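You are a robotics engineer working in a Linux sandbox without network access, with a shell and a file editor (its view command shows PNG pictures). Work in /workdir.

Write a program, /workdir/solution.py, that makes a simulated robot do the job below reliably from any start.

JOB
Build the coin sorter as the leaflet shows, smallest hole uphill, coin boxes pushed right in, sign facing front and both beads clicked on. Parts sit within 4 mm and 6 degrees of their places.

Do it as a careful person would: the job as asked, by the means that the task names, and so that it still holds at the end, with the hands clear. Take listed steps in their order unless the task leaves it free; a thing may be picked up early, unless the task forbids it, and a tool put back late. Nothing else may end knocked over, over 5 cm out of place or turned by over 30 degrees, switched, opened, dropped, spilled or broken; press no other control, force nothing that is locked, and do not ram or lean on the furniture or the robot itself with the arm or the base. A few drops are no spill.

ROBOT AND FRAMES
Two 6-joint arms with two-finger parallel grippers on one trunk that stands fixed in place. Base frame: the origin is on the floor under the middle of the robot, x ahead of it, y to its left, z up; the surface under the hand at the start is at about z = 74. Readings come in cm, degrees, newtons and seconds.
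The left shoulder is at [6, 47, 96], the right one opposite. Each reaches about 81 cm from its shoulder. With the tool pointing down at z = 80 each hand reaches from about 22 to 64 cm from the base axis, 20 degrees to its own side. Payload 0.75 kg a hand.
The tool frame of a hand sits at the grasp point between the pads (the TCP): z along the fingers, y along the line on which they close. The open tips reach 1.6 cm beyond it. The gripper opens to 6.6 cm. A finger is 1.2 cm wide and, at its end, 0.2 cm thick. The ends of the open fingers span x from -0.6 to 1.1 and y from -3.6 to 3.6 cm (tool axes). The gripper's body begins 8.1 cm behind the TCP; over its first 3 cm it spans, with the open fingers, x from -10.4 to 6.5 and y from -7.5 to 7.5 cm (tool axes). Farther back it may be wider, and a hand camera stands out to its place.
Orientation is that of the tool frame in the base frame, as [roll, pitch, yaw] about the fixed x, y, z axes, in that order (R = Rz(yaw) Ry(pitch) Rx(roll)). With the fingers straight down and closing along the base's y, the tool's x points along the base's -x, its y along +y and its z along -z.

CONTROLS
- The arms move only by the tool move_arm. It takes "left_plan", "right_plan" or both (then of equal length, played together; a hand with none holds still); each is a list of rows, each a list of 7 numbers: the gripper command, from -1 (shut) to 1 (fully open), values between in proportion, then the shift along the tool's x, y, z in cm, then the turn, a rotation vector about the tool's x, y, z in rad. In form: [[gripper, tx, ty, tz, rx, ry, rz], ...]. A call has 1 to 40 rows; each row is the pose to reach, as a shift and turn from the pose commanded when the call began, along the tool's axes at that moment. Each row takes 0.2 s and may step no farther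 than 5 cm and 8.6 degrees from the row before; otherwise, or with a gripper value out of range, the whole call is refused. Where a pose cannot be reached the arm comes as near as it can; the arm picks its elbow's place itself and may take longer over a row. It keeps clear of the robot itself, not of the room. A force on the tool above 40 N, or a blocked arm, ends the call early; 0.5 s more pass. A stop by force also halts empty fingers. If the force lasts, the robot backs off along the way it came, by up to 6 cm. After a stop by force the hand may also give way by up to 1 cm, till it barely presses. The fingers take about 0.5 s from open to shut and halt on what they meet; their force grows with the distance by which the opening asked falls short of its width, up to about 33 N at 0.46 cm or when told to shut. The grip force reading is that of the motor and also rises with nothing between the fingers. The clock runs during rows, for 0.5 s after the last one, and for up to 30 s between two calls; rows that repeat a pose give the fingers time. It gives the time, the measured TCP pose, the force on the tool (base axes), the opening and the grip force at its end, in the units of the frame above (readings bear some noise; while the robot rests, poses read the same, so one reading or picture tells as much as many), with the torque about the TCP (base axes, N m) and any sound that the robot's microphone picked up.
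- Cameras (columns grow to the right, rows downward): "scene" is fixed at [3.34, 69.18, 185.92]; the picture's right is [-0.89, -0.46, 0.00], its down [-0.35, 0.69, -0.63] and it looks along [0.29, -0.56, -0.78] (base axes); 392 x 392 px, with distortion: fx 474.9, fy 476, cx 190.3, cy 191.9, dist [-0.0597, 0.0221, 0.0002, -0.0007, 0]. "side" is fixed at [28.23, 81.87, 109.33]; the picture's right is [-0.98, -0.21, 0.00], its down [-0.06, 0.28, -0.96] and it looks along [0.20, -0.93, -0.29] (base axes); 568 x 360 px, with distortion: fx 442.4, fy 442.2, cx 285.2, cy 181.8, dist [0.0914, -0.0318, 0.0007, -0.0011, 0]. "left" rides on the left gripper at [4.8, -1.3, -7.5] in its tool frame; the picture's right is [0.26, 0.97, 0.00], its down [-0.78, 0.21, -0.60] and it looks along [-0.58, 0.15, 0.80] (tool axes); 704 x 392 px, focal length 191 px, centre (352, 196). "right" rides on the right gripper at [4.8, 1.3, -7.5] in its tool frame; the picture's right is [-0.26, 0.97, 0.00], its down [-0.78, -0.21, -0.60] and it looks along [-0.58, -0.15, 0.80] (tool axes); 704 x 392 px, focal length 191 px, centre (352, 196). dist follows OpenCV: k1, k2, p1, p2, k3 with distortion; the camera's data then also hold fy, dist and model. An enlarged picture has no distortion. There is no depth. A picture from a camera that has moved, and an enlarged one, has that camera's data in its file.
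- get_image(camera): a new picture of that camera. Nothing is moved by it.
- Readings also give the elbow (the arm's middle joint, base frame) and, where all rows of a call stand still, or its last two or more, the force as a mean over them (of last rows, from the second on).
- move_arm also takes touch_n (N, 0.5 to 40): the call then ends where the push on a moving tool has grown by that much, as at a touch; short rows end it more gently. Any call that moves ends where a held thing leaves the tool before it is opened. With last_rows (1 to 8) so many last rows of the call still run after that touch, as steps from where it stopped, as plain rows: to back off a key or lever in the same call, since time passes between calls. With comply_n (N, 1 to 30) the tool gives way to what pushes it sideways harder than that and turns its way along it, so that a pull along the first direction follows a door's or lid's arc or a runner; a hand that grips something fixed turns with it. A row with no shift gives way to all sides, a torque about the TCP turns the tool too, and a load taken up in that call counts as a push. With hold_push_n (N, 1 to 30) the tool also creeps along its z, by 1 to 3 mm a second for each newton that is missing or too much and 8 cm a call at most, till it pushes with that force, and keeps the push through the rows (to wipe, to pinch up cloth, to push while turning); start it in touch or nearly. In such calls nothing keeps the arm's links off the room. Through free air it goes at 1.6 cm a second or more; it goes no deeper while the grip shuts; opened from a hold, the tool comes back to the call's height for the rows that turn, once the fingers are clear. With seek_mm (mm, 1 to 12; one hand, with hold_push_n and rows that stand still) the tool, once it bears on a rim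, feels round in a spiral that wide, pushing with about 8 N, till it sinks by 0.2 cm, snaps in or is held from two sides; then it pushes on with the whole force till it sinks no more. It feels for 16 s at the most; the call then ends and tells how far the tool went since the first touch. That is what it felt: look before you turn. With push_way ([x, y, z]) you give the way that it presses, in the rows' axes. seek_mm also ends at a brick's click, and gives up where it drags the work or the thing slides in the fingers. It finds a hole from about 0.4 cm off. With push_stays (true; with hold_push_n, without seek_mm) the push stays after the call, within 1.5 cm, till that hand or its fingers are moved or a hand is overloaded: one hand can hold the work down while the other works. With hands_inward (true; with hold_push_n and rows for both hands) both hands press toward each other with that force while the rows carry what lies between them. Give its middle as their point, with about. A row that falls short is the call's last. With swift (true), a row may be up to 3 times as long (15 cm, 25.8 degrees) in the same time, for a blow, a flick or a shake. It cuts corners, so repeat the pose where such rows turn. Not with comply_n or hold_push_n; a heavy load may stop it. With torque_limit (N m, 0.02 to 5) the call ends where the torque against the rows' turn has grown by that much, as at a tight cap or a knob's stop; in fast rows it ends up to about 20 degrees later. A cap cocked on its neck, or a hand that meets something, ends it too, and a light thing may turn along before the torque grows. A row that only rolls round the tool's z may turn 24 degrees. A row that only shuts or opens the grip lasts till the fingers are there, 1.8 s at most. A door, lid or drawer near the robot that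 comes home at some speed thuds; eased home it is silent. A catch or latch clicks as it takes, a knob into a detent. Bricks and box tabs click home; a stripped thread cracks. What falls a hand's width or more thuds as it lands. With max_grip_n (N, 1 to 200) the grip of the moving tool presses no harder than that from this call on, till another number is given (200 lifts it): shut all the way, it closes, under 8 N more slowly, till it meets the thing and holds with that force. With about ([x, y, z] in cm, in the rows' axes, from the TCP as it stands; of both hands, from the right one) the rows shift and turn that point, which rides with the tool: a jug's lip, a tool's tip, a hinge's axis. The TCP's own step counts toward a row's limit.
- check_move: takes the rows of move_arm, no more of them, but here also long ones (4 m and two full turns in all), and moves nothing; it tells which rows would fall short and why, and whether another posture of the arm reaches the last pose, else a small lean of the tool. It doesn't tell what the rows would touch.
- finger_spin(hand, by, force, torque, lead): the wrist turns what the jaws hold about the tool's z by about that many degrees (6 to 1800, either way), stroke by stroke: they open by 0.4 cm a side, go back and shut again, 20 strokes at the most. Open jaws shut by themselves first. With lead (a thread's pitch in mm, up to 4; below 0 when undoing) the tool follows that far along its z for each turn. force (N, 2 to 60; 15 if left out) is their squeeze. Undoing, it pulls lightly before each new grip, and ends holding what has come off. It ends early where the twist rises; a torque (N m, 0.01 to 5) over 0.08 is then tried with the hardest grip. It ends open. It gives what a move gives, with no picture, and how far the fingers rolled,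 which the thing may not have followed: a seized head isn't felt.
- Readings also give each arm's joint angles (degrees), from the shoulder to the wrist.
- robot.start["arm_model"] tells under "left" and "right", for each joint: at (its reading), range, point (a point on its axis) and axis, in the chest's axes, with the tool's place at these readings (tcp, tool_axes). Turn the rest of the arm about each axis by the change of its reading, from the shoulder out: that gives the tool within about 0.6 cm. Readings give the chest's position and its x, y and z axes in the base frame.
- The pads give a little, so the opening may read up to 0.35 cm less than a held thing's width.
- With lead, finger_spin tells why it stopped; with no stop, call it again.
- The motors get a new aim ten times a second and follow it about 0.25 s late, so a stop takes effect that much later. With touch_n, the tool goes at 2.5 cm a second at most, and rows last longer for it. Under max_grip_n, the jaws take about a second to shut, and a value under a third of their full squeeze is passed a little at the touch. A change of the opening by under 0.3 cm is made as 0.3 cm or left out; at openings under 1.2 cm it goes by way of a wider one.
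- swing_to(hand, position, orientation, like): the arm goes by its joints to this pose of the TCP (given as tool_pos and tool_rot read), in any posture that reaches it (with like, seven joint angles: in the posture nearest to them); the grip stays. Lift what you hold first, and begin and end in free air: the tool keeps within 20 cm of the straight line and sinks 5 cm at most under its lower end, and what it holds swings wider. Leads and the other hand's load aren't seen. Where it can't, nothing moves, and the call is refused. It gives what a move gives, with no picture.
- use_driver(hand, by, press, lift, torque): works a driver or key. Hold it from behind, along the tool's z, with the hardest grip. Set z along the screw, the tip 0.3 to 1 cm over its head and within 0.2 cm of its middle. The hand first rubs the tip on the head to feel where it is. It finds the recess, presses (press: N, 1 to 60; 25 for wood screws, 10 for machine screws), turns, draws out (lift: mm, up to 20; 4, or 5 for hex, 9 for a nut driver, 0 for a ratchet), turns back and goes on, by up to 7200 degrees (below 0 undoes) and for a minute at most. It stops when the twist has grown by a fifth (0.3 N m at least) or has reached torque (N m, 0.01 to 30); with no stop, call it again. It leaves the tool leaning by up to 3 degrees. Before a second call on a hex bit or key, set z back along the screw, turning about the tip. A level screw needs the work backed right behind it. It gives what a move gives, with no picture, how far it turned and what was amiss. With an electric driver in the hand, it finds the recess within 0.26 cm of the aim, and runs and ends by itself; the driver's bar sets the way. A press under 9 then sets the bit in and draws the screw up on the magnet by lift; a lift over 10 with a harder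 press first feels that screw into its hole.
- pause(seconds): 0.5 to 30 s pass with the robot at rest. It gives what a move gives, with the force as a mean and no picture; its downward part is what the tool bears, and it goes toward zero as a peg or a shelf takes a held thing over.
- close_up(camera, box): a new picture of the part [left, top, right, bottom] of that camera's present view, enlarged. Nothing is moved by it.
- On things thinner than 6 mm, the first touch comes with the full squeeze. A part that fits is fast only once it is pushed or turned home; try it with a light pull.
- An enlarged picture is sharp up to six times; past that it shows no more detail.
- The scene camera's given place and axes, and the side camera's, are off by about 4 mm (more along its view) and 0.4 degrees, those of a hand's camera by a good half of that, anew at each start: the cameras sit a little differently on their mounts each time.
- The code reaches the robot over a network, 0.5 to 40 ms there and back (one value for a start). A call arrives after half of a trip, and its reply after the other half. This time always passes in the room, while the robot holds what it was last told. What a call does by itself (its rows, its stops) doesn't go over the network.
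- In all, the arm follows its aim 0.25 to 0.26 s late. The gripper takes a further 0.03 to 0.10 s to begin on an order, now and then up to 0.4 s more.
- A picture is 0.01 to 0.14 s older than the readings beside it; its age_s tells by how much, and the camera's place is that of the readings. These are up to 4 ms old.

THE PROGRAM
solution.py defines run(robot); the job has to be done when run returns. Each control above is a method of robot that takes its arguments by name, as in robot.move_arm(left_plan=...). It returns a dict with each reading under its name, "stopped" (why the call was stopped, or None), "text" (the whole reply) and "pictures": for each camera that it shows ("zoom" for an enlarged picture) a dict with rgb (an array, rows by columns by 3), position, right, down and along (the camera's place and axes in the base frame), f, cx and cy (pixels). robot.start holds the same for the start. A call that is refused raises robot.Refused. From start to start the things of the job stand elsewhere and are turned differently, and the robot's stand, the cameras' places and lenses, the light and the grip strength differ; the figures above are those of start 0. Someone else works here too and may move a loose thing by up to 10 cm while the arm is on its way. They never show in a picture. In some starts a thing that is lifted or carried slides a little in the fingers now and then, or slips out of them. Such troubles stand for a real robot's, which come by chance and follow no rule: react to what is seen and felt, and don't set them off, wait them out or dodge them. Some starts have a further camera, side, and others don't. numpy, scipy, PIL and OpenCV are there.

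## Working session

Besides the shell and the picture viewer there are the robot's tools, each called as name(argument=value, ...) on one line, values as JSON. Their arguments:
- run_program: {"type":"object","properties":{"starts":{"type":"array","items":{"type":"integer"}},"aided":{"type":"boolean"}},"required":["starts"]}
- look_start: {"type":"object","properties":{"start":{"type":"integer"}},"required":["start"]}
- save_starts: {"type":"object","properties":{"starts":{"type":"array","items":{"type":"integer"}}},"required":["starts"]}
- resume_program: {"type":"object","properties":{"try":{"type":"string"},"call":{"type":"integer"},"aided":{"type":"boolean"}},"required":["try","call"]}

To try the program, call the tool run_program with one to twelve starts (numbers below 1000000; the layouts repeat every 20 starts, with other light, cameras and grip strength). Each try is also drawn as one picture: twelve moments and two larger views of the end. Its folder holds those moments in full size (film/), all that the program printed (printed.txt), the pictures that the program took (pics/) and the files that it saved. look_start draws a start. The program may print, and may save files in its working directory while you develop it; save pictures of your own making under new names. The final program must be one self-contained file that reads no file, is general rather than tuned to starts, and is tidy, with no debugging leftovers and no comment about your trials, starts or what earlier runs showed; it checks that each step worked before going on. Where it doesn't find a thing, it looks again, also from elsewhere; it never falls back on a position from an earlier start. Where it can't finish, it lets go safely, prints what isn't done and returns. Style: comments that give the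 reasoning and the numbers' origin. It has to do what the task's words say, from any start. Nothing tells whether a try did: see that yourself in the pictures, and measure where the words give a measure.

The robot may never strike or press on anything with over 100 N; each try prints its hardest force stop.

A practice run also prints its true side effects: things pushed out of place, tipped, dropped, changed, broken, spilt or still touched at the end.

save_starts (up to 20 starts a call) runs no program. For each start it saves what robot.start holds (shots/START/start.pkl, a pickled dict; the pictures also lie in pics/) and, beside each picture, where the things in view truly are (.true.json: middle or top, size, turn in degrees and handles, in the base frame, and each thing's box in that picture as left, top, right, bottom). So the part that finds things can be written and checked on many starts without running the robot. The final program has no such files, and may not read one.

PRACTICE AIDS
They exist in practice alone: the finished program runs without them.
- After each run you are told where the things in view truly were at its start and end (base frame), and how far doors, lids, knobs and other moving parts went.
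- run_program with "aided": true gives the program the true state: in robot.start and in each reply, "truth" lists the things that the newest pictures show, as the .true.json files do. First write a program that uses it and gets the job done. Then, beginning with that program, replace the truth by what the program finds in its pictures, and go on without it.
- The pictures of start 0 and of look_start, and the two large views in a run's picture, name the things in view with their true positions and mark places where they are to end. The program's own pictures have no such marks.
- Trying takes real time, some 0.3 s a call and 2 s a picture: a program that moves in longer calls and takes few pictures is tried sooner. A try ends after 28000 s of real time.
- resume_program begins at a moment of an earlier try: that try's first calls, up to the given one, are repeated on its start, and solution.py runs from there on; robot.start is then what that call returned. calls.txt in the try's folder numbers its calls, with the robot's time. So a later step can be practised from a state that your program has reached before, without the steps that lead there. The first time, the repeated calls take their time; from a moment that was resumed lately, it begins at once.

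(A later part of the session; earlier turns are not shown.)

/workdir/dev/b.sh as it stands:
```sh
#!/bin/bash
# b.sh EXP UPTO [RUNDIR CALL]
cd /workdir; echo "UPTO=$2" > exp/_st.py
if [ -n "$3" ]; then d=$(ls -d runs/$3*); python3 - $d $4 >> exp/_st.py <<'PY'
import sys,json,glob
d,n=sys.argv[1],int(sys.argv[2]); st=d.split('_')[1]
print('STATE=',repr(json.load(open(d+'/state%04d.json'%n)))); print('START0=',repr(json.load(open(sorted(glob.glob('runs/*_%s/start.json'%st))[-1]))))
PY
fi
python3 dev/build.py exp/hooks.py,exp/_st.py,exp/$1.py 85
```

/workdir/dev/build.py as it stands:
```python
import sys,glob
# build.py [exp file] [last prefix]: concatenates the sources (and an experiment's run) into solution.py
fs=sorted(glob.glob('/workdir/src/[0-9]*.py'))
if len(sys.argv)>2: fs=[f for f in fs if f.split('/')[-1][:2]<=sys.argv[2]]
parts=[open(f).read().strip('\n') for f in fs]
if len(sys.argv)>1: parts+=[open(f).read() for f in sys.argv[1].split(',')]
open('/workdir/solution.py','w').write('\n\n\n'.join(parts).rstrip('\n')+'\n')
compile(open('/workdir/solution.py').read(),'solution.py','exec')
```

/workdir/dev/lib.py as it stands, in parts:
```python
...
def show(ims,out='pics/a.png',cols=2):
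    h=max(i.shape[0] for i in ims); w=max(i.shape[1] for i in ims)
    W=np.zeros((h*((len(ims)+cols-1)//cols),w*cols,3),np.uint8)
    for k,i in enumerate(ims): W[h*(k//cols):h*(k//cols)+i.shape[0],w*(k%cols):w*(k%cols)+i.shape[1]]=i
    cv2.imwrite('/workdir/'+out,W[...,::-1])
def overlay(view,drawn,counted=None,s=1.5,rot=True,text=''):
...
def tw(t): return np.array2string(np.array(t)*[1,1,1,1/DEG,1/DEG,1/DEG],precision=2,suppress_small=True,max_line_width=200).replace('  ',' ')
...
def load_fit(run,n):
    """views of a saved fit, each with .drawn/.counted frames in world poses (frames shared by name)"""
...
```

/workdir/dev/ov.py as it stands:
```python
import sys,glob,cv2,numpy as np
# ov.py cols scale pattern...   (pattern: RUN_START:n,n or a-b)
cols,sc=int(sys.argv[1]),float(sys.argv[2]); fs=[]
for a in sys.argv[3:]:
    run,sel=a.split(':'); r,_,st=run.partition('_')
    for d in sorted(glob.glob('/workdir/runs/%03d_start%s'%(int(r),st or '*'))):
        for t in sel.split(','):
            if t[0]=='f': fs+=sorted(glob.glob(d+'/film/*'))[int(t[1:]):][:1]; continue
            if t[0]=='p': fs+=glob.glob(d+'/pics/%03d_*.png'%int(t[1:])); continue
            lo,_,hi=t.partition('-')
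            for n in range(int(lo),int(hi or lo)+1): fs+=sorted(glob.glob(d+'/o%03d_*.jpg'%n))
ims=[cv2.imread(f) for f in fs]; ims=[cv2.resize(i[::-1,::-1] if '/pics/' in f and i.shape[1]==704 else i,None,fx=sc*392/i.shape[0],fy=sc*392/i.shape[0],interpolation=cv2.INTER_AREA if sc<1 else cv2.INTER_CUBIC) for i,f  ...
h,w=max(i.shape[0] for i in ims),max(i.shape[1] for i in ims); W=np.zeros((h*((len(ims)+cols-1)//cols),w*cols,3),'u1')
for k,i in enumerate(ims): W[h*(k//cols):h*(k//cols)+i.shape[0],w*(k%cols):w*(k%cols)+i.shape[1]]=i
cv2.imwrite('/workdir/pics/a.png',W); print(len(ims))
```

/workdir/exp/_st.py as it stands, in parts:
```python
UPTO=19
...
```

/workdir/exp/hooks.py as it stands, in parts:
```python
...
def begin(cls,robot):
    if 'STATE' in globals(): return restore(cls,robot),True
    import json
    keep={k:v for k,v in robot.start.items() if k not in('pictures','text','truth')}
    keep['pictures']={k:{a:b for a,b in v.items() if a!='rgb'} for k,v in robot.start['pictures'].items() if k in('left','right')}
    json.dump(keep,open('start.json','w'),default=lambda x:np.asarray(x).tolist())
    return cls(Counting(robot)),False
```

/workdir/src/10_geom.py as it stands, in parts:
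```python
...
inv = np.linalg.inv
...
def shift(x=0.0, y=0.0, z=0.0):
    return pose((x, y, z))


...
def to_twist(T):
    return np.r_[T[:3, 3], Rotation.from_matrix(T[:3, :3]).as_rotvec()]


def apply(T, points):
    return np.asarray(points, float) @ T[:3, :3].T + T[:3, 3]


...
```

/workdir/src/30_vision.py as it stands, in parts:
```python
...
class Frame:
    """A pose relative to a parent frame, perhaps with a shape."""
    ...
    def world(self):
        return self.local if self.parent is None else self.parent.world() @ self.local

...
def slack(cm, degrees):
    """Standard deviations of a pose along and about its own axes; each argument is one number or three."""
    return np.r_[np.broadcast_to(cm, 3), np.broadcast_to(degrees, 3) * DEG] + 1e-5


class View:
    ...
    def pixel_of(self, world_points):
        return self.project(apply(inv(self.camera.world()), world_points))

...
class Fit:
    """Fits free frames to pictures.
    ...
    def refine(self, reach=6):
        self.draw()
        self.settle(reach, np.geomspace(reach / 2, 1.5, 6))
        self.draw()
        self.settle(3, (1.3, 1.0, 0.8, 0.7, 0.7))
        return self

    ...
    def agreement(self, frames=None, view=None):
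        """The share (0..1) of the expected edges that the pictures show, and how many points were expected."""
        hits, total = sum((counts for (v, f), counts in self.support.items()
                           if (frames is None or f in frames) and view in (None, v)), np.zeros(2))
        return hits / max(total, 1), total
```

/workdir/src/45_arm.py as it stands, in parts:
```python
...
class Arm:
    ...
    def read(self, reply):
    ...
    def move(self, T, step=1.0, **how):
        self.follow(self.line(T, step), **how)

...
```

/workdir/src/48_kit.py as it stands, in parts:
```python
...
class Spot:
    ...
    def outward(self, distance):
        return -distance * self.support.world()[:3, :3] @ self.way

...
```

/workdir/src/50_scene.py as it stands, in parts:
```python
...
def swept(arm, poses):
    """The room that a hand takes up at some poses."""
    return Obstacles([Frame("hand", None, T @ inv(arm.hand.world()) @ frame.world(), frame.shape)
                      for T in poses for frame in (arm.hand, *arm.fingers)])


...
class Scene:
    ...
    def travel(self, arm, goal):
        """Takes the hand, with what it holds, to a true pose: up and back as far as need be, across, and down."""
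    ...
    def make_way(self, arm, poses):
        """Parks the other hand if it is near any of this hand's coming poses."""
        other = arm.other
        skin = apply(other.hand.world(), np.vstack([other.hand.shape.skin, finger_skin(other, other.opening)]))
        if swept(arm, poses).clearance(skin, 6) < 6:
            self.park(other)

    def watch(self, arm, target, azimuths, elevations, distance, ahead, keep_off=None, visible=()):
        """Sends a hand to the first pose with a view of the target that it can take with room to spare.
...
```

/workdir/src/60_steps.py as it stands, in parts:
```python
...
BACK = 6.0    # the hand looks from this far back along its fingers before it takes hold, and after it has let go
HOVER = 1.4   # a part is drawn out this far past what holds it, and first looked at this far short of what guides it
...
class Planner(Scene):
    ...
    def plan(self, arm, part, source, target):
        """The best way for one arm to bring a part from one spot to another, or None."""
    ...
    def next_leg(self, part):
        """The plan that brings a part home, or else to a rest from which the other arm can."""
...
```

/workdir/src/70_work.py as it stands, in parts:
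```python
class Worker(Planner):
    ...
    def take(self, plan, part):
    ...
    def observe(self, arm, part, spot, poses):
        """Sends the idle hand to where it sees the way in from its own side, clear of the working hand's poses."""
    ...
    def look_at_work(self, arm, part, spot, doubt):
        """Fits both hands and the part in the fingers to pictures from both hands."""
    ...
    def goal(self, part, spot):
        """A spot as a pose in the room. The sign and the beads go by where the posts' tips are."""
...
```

View /workdir/pics/a.png

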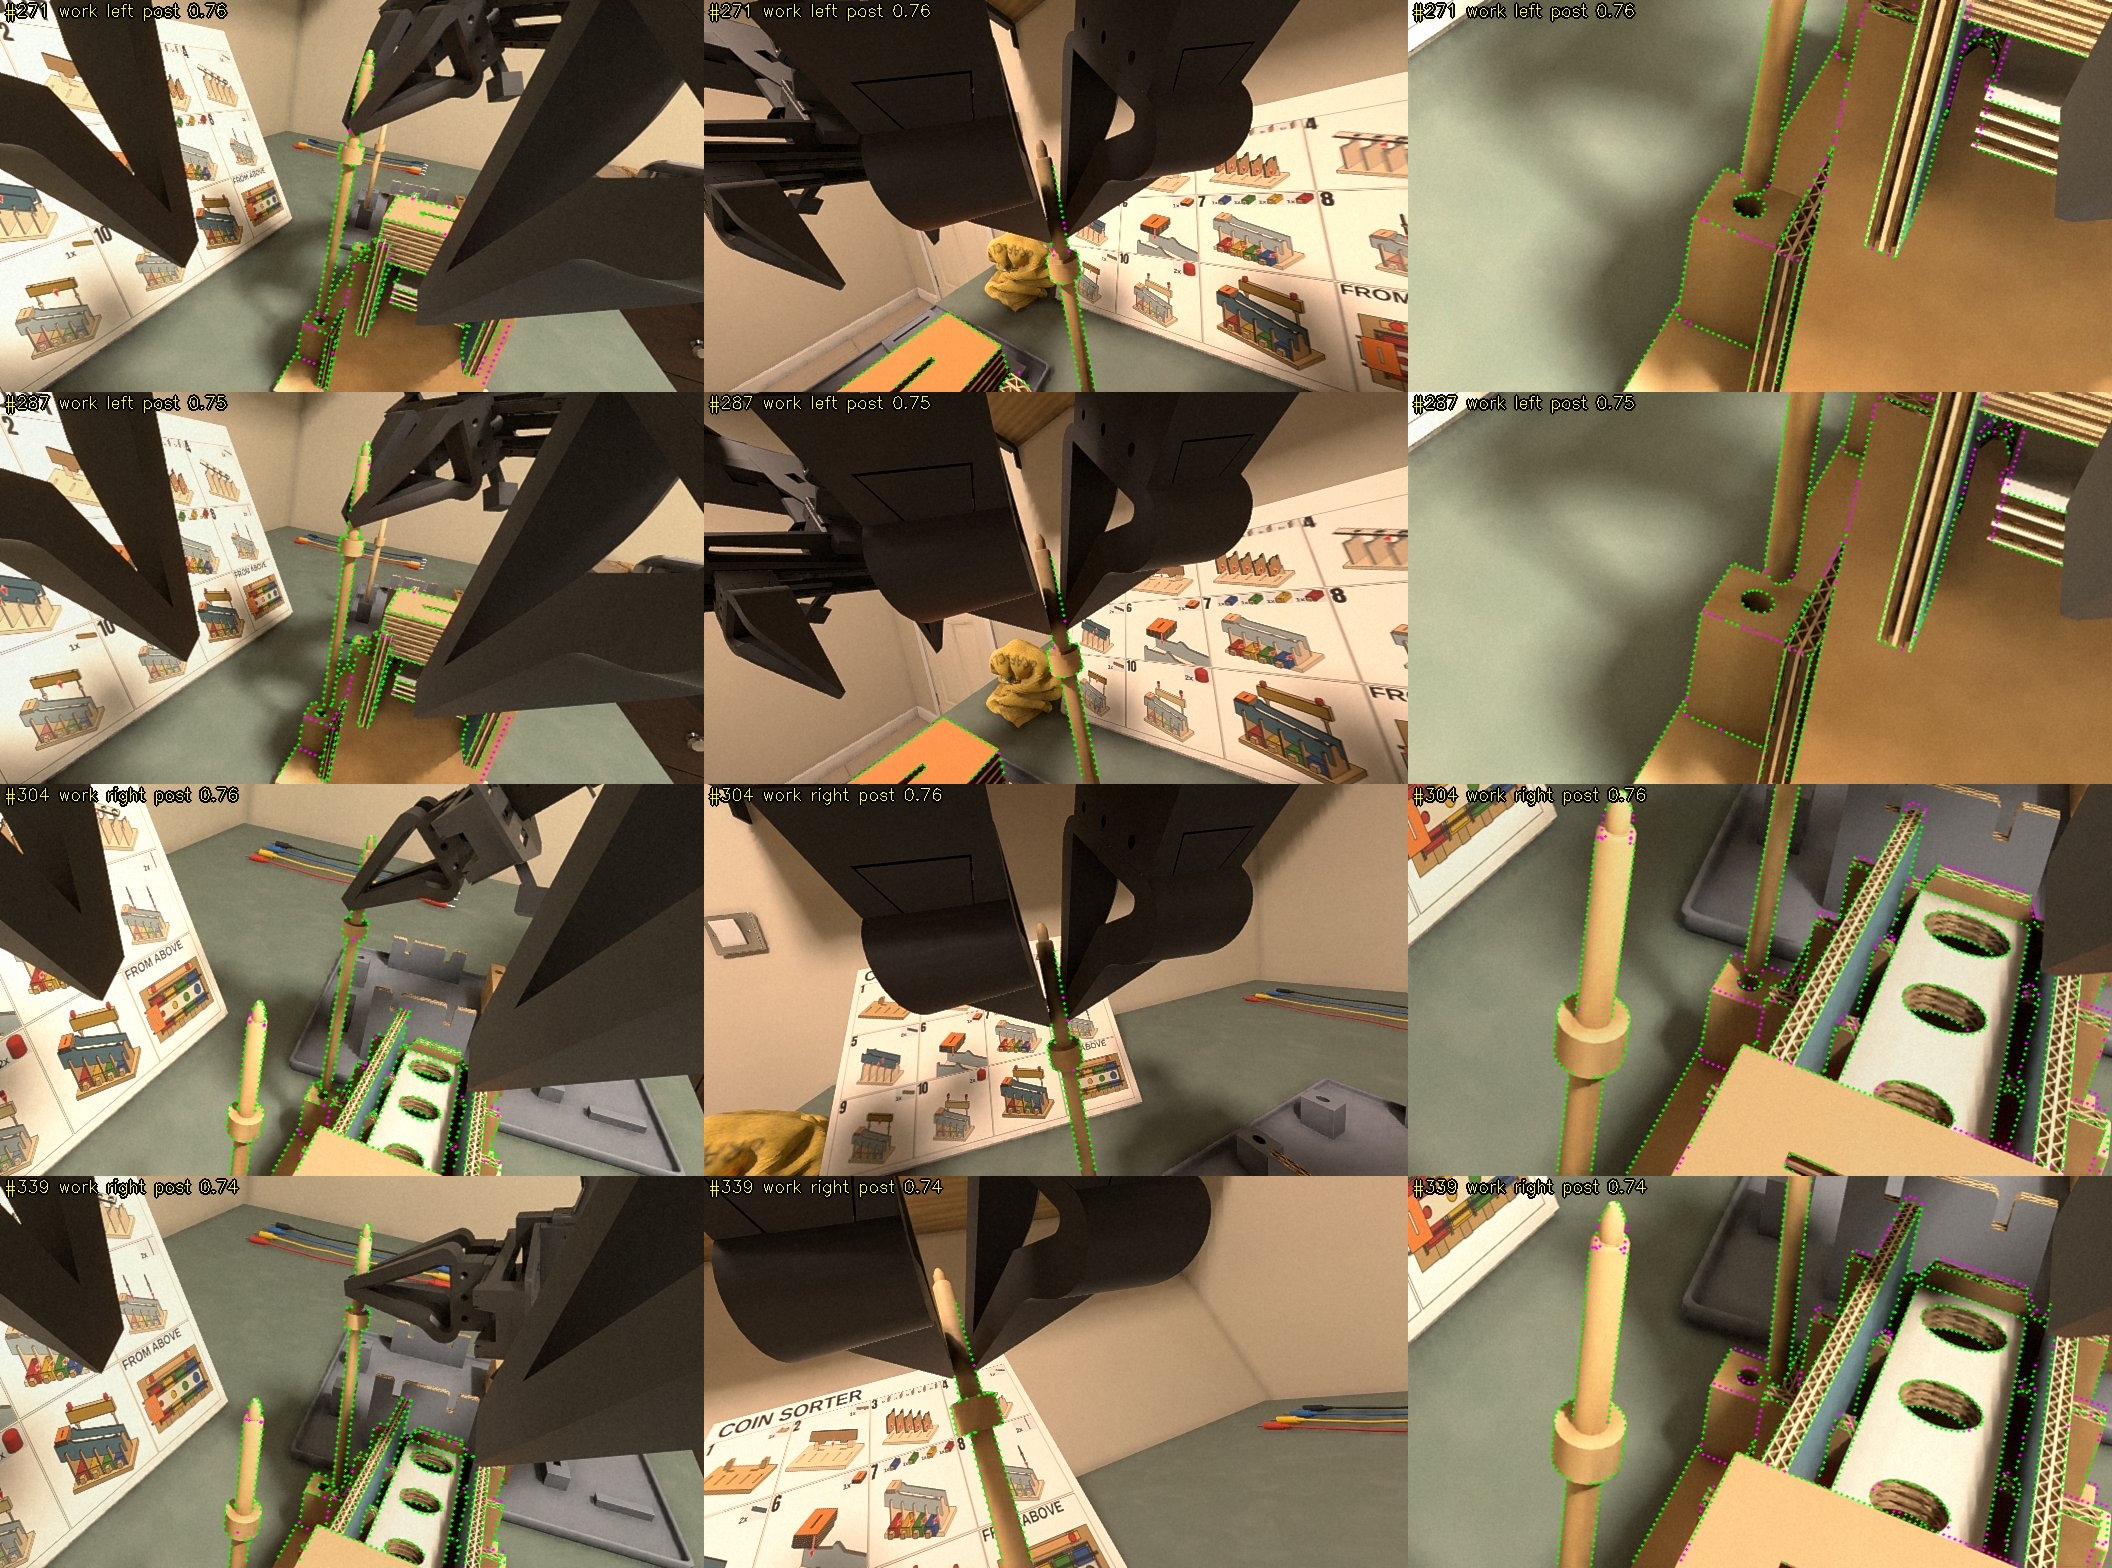

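```bash
cd /workdir; cat > dev/t9.py <<'EOF'
exec(open('/workdir/dev/lib.py').read())
ims=[]
for n,name in ((268,'left post'),(271,'left post'),(287,'left post'),(301,'right post'),(304,'right post')):
    what,vs,F=load_fit('022',n); v=vs[2]; p=F[name]
    c=v.pixel_of(apply(p.world(),[(0,0,0)]))[0]; s=5
    im=overlay(v,v.drawn,v.counted,s=s,rot=False); raw=cv2.resize(v.rgb,None,fx=s,fy=s,interpolation=cv2.INTER_CUBIC)
    x,y=(c*s).astype(int); ims.append((raw[y-220:y+200,x-200:x+200][::-1,::-1],im[y-220:y+200,x-200:x+200][::-1,::-1]))
    print(n,tw(to_twist(inv(F['board'].world())@p.world())),apply(inv(F['board'].world())@p.world(),(0,0,19.5)))
show([i[0] for i in ims]+[i[1] for i in ims],cols=5)
EOF
python3 dev/t9.py
```

```text
268 [ 6.84 7.75 4.86 -0.1 -0.66 45.62] [ 6.627  7.7   24.355]
271 [ 6.9  7.34 3.88 -0.47 -0.02 45.18] [ 6.83   7.482 23.38 ]
287 [ 6.57 7.11 4.01 -0.88 2.33 45.19] [ 7.165  7.68  23.497]
301 [ 6.67 -6.78 4.95 1.11 0.27 0.31] [ 6.762 -7.153 24.444]
304 [ 6.84 -7.54 3.8 -0.34 0.13 0.56] [ 6.885 -7.425 23.302]
```

View /workdir/pics/a.png

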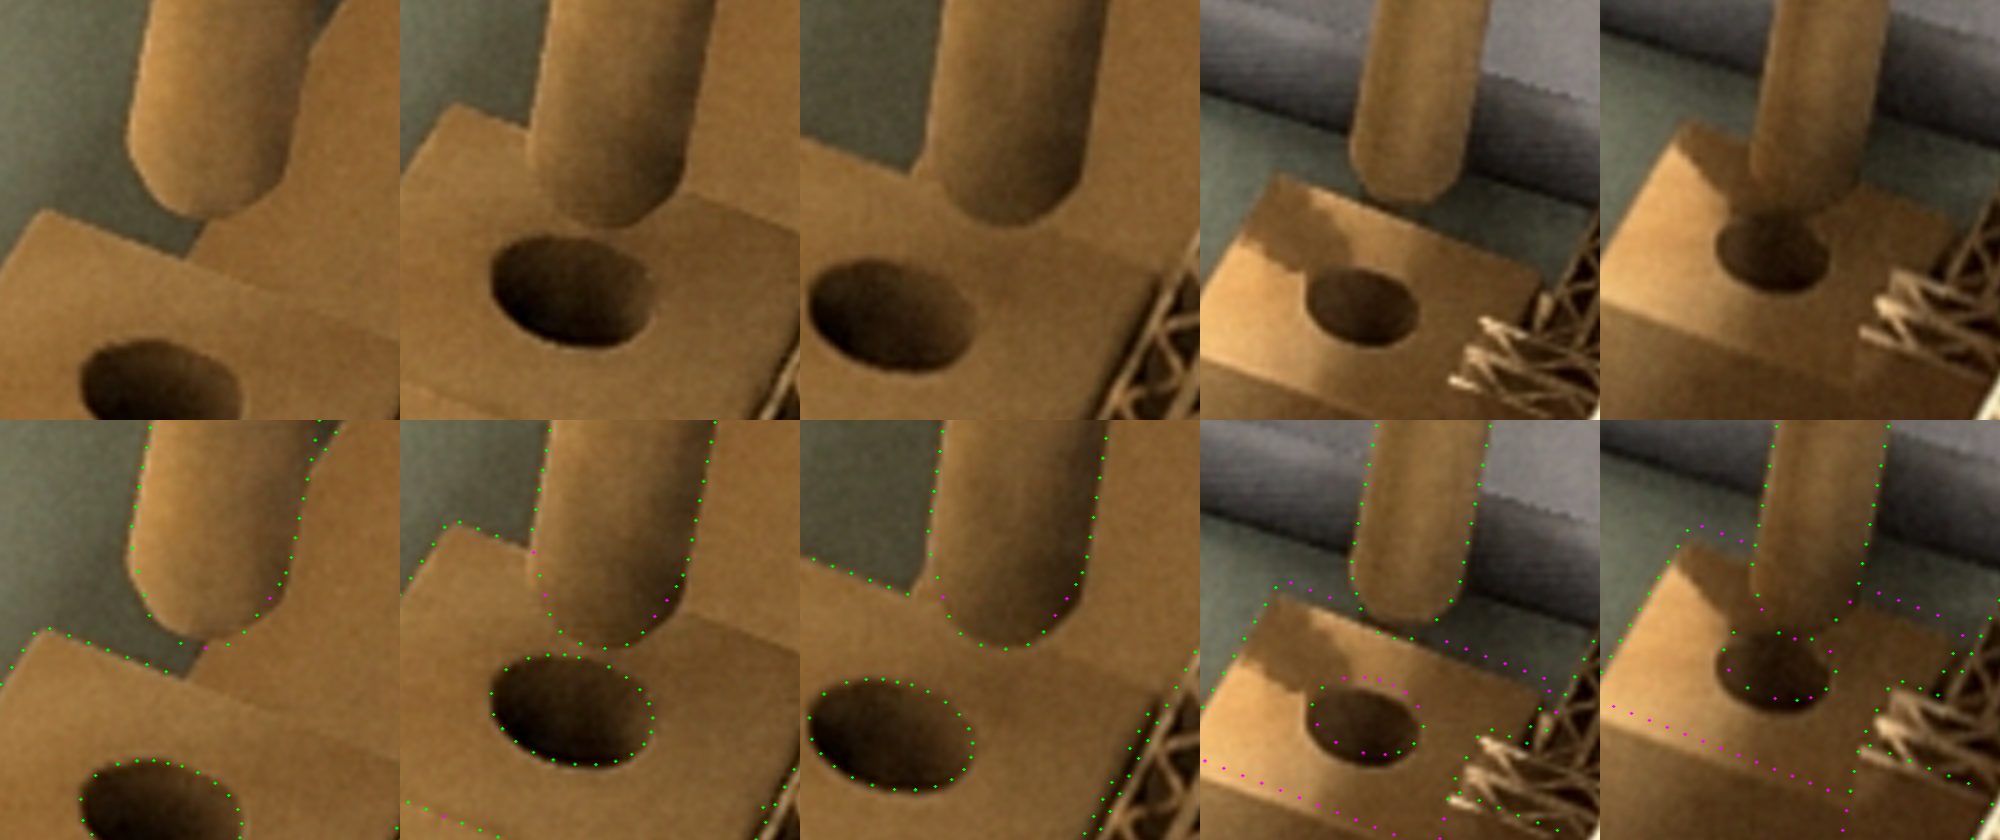

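```bash
cd /workdir; wc -l runs/022_start0/calls.txt; head -2 runs/022_start0/calls.txt; cat > exp/e6.py <<'EOF'
def run(robot):
    S,resumed=begin(Worker,robot)
    try:
        part=S.parts[UPTO]; plan=S.next_leg(part); S.take(plan,part); arm=plan.arm; spot=plan.target
        hand_at=lambda short: shift(*spot.outward(short)) @ S.goal(part, spot) @ inv(part.world()) @ arm.hand.world()
        poses=[hand_at(spot.engage+HOVER),hand_at(0),hand_at(0)@shift(z=-BACK)]
        S.make_way(arm,poses); S.travel(arm,poses[0]); S.observe(arm,part,spot,poses); S.look_at_work(arm,part,spot,1)
        arm.move(hand_at(spot.engage+.6),step=.5,learn=.5)
        entry=apply(spot.world(),(0,0,3.4))
        for az,el in ((80,30),(80,45),(65,55),(50,65),(35,65),(20,60),(20,35),(50,40)):
            for dist in (30,36,44,52):
                if S.watch(arm.other,entry,[-az],[el],dist,20,swept(arm,poses)):
                    print('VIEW',az,el,dist); saved=(arm.pads.local.copy(),list(arm.sightings),arm.weights)
                    S.look_at_work(arm,part,spot,1); print('   tip',tw(to_twist(inv(S.board.world())@part.world())))
                    arm.pads.local,arm.sightings,arm.weights=saved; arm.read(arm.robot.last); break
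    except Trouble as e: print('TROUBLE',e)
EOF
dev/b.sh e6 15 022_start0 827
```

```text
937 runs/022_start0/calls.txt
1 1.5 s move_arm
2 1.5 s get_image
```

resume_program(try="022_start0", call=827)

```text
start 0: the program ran to its end; ended at 1404 s after 33 calls; force stops 0; side effects: cs post0 is still touched; picture: runs/023_start0/film.png
truly, at the start (base frame, cm): stop wall middle [38.4, -37.7, 77.7], turned -85.0 degrees; upright rib middle [56.0, 18.7, 81.0], turned -90.0 degrees; upright rib middle [56.0, 33.7, 80.5], turned -90.0 degrees; upright rib middle [56.0, 13.7, 80.1], turned -90.0 degrees; upright rib middle [56.0, 23.7, 79.6], turned -90.0 degrees; upright rib middle [56.0, 28.7, 79.6], turned -90.0 degrees; holed ramp middle [32.9, -38.2, 75.6], turned -85.0 degrees; side rail middle [53.7, -36.2, 80.0], turned -85.0 degrees; side rail middle [48.9, -36.7, 80.0], turned -85.0 degrees; coin slot block middle [33.2, 29.7, 75.6], turned 0.0 degrees; coin box middle [43.7, 20.3, 76.1], turned -90.0 degrees; coin box middle [43.7, 33.9, 76.1], turned -90.0 degrees; coin box middle [43.7, 13.5, 76.1], turned -90.0 degrees; coin box middle [43.7, 27.1, 76.1], turned -90.0 degrees; sign post middle [58.3, -30.8, 84.1], turned -85.0 degrees; sign post middle [59.3, -40.8, 84.1], turned -85.0 degrees
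truly, at the end (base frame, cm): stop wall middle [53.5, -6.5, 77.5], turned -91.0 degrees; upright rib middle [48.6, 4.0, 80.8], turned -91.0 degrees; upright rib middle [48.5, -1.2, 80.3], turned -91.0 degrees; upright rib middle [48.4, -6.4, 79.9], turned -91.0 degrees; upright rib middle [48.4, -11.6, 79.4], turned -91.0 degrees; upright rib middle [48.3, -16.8, 79.4], turned -91.0 degrees; holed ramp middle [48.5, -4.8, 85.2], turned -91.0 degrees; side rail middle [45.6, -5.5, 84.9], turned -91.0 degrees; side rail middle [51.4, -5.6, 84.9], turned -91.0 degrees; coin slot block middle [48.7, 4.3, 90.0], turned -91.0 degrees; coin box middle [47.9, 1.4, 77.4], turned -91.0 degrees; coin box middle [47.8, -3.8, 77.4], turned -91.0 degrees; coin box middle [47.6, -8.9, 77.4], turned -91.0 degrees; coin box middle [47.6, -14.1, 77.4], turned -91.0 degrees; sign post middle [55.4, -14.2, 89.2], turned -136.0 degrees; sign post middle [60.6, 1.6, 87.0], turned -63.0 degrees
 0.89/178 right h[-0.02 -0.  -0.06 -0.03 -0.19 -0.1 ] right t[ 0.  0.  -0.  -0.  0.  -0.01]
  #297 locate right post 0.89/182 right h[ 0.08 0.02 -0.05 0.12 -0.17 -0.06] right p[-0.02 -0.03 -0.  -0.15 -0.35 0.01] right post 0.92/151
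pinch miss [-0.05 -0.07 -0.02]
opening 0.65 moved [-0.07 -0.  0.05 0.02 0.09 -0.07]
lifted, opening 0.65
observer 44 1 [-6.95 33.23 28.13]
  #298 bearing 0.69/577 left ha[-0.03 -0.03 0.19 0.06 0.18 -0.15] board[ 0. 0. 0. -0. -0. -0.]
  #299 bearing 0.00/0 right h[ 0. 0. -0. -0. -0. -0.] board[ 0. 0. 0. 0. -0. 0.]
  #300 search right post 0.91/301 right h[ 0.04 0.39 -0.03 -0.31 -0.27 1.21] pads[ 0.04 -0.01 -0.1 -0.34 -0.9 -0.18] right post 0.92/296
  #301 work right post 0.65/2214 left ha[-0.04 0.01 0.01 -0.06 -0.04 0.22] right h[ 0.01 0.08 -0.1  0.07 -0.26 -0.34] pads[-0.01 -0.  0.01 -0.2  0.02 -0.2 ] right post 0.92/301
VIEW 80 30 44
  #302 bearing 0.60/547 left ha[-0.  -0.04 -0.01 -0.07 0.3 -0.2 ] board[ 0.  0.  -0.  -0.  -0.  -0.02]
  #303 bearing 0.00/0 right h[ 0. 0. 0. -0. -0. -0.] board[0. 0. 0. 0. 0. 0.]
  #304 search right post 0.91/225 right h[ 0.02 0.11 0.04 -0.09 -0.01 0.01] pads[-0.01 -0.01 0.04 -0.16 0.27 -0.2 ] right post 0.91/225
  #305 work right post 0.60/1866 left ha[ 0.  0.03 -0.06 0.12 0.11 -0.33] right h[-0.05 0.11 0.05 -0.09 0.  0.01] pads[-0.01 -0.  0.02 -0.21 0.34 -0.13] right post 0.92/225
   tip [ 6.91 -7.08 3.95 0.32 0.63 0.61]
VIEW 20 35 52
  #306 bearing 0.81/1015 left ha[-0.23 -0.1 -0.04 0.68 -0.04 0.59] board[-0.  0.  -0.  -0.  -0.  0.01]
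  #307 bearing 0.00/0 right h[ 0. 0. 0. -0. -0. 0.] board[0. 0. 0. 0. 0. 0.]
  #308 search right post 0.89/197 right h[ 0.07 -0.2 -0.06 0.19 0.1 -0.22] pads[-0.04 -0.02 0.09 -0.15 1.73 -0.01] right post 0.89/197
  #309 work right post 0.78/2570 left ha[-0.01 -0.13 -0.07 -0.18 0.04 -0.04] right h[-0.01 -0.01 -0.03 -0.01 0.01 -0.01] pads[ 0.  -0.  0.  -0.06 -0.25 -0.07] right post 0.88/200
   tip [ 6.57 -7.63 3.95 -0.05 1.63 0.04]
VIEW 50 40 44
  #310 bearing 0.78/799 left ha[-0.19 0.22 0.01 0.67 0.4 -0.07] board[-0.04 -0.  -0.  0.  -0.  0.11]
  #311 bearing 0.00/0 right h[ 0. 0. 0. -0. -0. 0.] board[ 0. 0. 0. -0. 0. -0.]
  #312 search right post 0.94/224 right h[ 0.03 0.01 0.01 0.02 0.05 -0.03] pads[-0.05 -0.02 0.1 -0.08 1.44 0. ] right post 0.94/224
  #313 work right post 0.75/2329 left ha[ 0.01 0.05 -0.02 0.12 -0.03 0.07] right h[-0.  -0.02 -0.02 0.02 0.03 -0.02] pads[-0.  -0.  0.01 -0.03 0.05 -0.04] right post 0.94/227
   tip [ 6.72 -7.46 3.83 0.07 1.69 -0.27]
```

```bash
cd /workdir; python3 dev/ov.py 3 1 23_0:301,305,309,313
```

```text
12
```

View /workdir/pics/a.png

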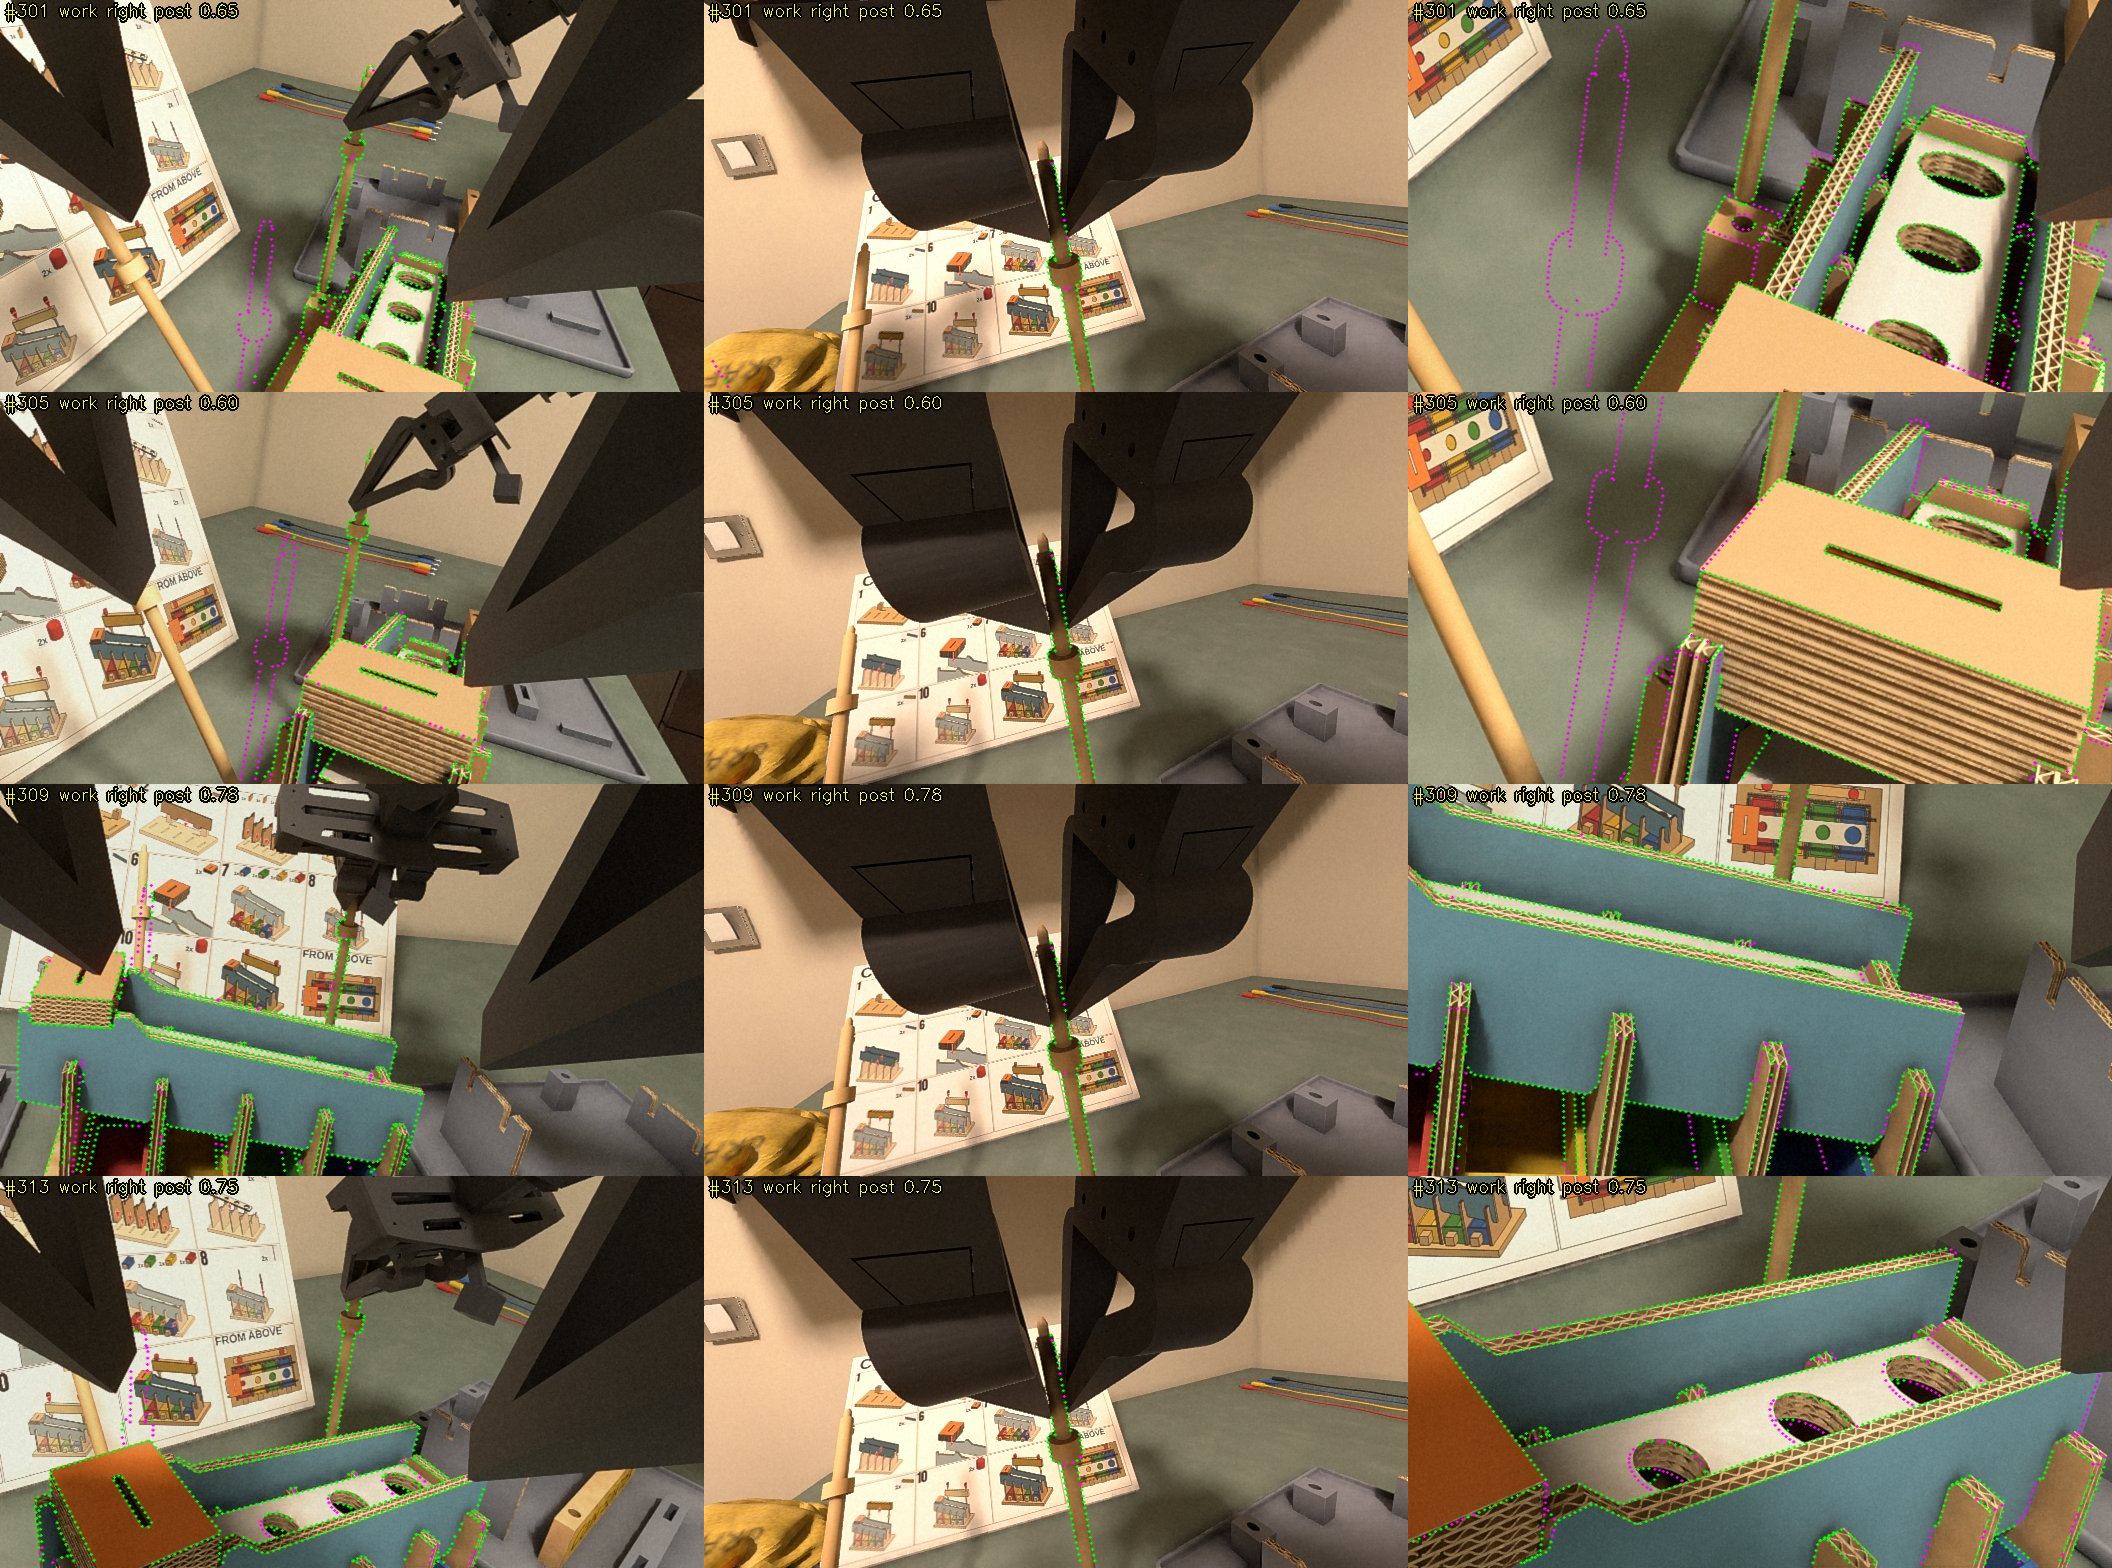

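```bash
cd /workdir; cat > dev/t10.py <<'EOF'
exec(open('/workdir/dev/lib.py').read())
def setup(ns,run='023',name='right post'):
    sights=[]; cams=[]; F0=None
    for n in ns:
        what,vs,F=load_fit(run,n)
        if F0 is None: F0=F
        W=F0['board'].world()@inv(F['board'].world())
        cam=Frame('obs',None,W@vs[0].camera.local); cams.append(cam)
        for v in (vs[0],vs[2]):
            v.camera=cam; drawn=[F0[f.name] if f.name in F0 and 'hand' not in f.name else Frame(f.name,None,W@f.world(),f.shape) for f in v.drawn if f.name!='left post']
            sights.append((v,drawn,[F0[f.name] for f in v.counted if f.name!='left post']))
    return sights,cams,F0
for floating in (0,1):
  for ns in ((305,),(309,),(313,),(305,309),(309,313),(305,313),(313,305,309)):
    sights,cams,F=setup(ns); post=F['right post']
    free={c:slack(.3,.6) for c in cams}; free[post]=slack(.4,(1.5,1.5,0))
    if floating: free.update({f:slack((.06,.06,.02),.3) for f in sights[0][2] if f.name not in('board','right post')})
    fit=Fit(sights,free).refine(8).refine(6)
    k=fit.free.index(post)
    print(floating,ns,'%.2f'%fit.agreement()[0],tw(to_twist(inv(F['board'].world())@post.world())),np.sqrt(np.diag(fit.covariance))[6*k:6*k+3])
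for f in fit.free[4:]: print(f.name,tw(to_twist(inv(fit.prior[fit.free.index(f)])@f.local)))
show([overlay(*s,s=1) for s in sights],cols=2)
EOF
python3 dev/t10.py
```

```text
0 (305,) 0.72 [ 6.86 -6.88 4.  0.13 0.6  0.62] [0.074 0.321 0.097]
0 (309,) 0.79 [ 6.51 -7.6  3.98 -0.06 1.53 0.04] [0.337 0.112 0.17 ]
0 (313,) 0.76 [ 6.72 -7.46 3.83 0.07 1.7 -0.27] [0.217 0.229 0.153]
0 (305, 309) 0.75 [ 6.86 -6.89 4.01 -0.33 0.51 0.62] [0.023 0.046 0.046]
0 (309, 313) 0.77 [ 6.98 -7.75 3.71 -0.04 1.61 0.04] [0.058 0.05  0.045]
0 (305, 313) 0.74 [ 7.07 -7.82 3.83 -1.29 0.34 0.62] [0.027 0.046 0.037]
0 (313, 305, 309) 0.76 [ 7.06 -7.81 3.79 -0.7  0.68 -0.26] [0.023 0.032 0.034]
1 (305,) 0.85 [ 6.83 -6.93 4.03 0.29 0.41 0.61] [0.077 0.32  0.092]
1 (309,) 0.87 [ 6.51 -7.62 3.96 -0.09 1.55 0.04] [0.336 0.114 0.17 ]
1 (313,) 0.89 [ 6.75 -7.45 3.81 0.28 1.48 -0.27] [0.218 0.231 0.153]
1 (305, 309) 0.86 [ 6.83 -6.88 4.07 -0.16 0.29 0.62] [0.031 0.047 0.045]
1 (309, 313) 0.88 [ 7.  -7.75 3.74 -0.16 1.02 0.04] [0.064 0.053 0.048]
1 (305, 313) 0.87 [ 7.01 -7.7  3.86 -0.58 0.28 0.62] [0.035 0.053 0.041]
1 (313, 305, 309) 0.87 [ 7.01 -7.76 3.82 -0.29 0.5 -0.26] [0.033 0.037 0.037]
stop wall [ 0. 0. 0. -0. -0. -0.]
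rib 5 [ 0.05 -0.  0.  -0.28 -0.04 0.42]
rib 4 [ 0.01 0.05 -0.  -0.53 -0.07 0.21]
rib 3 [-0.05 0.01 0.01 -0.11 0.21 -0.06]
rib 2 [-0.01 -0.02 0.01 0.15 0.37 0.22]
rib 1 [-0.05 0.14 -0.01 -0.36 -0.12 0.01]
ramp [ 0.04 -0.18 0.02 0.03 0.06 -0.17]
back rail [ 0.02 -0.02 -0.03 0.42 -0.14 0.09]
front rail [ 0.  -0.02 0.  -0.14 -0.47 -0.33]
slot block [ 0.07 -0.08 -0.  -0.36 -0.43 -0.37]
green box [ 0.  -0.  -0.  -0.08 -0.04 -0.13]
blue box [ 0.01 0.05 -0.  -0.06 -0.02 -0.06]
yellow box [-0.  -0.01 0.01 -0.15 0.02 -0.24]
red box [-0.01 0.01 0.  0.1  0.05 0.16]
```

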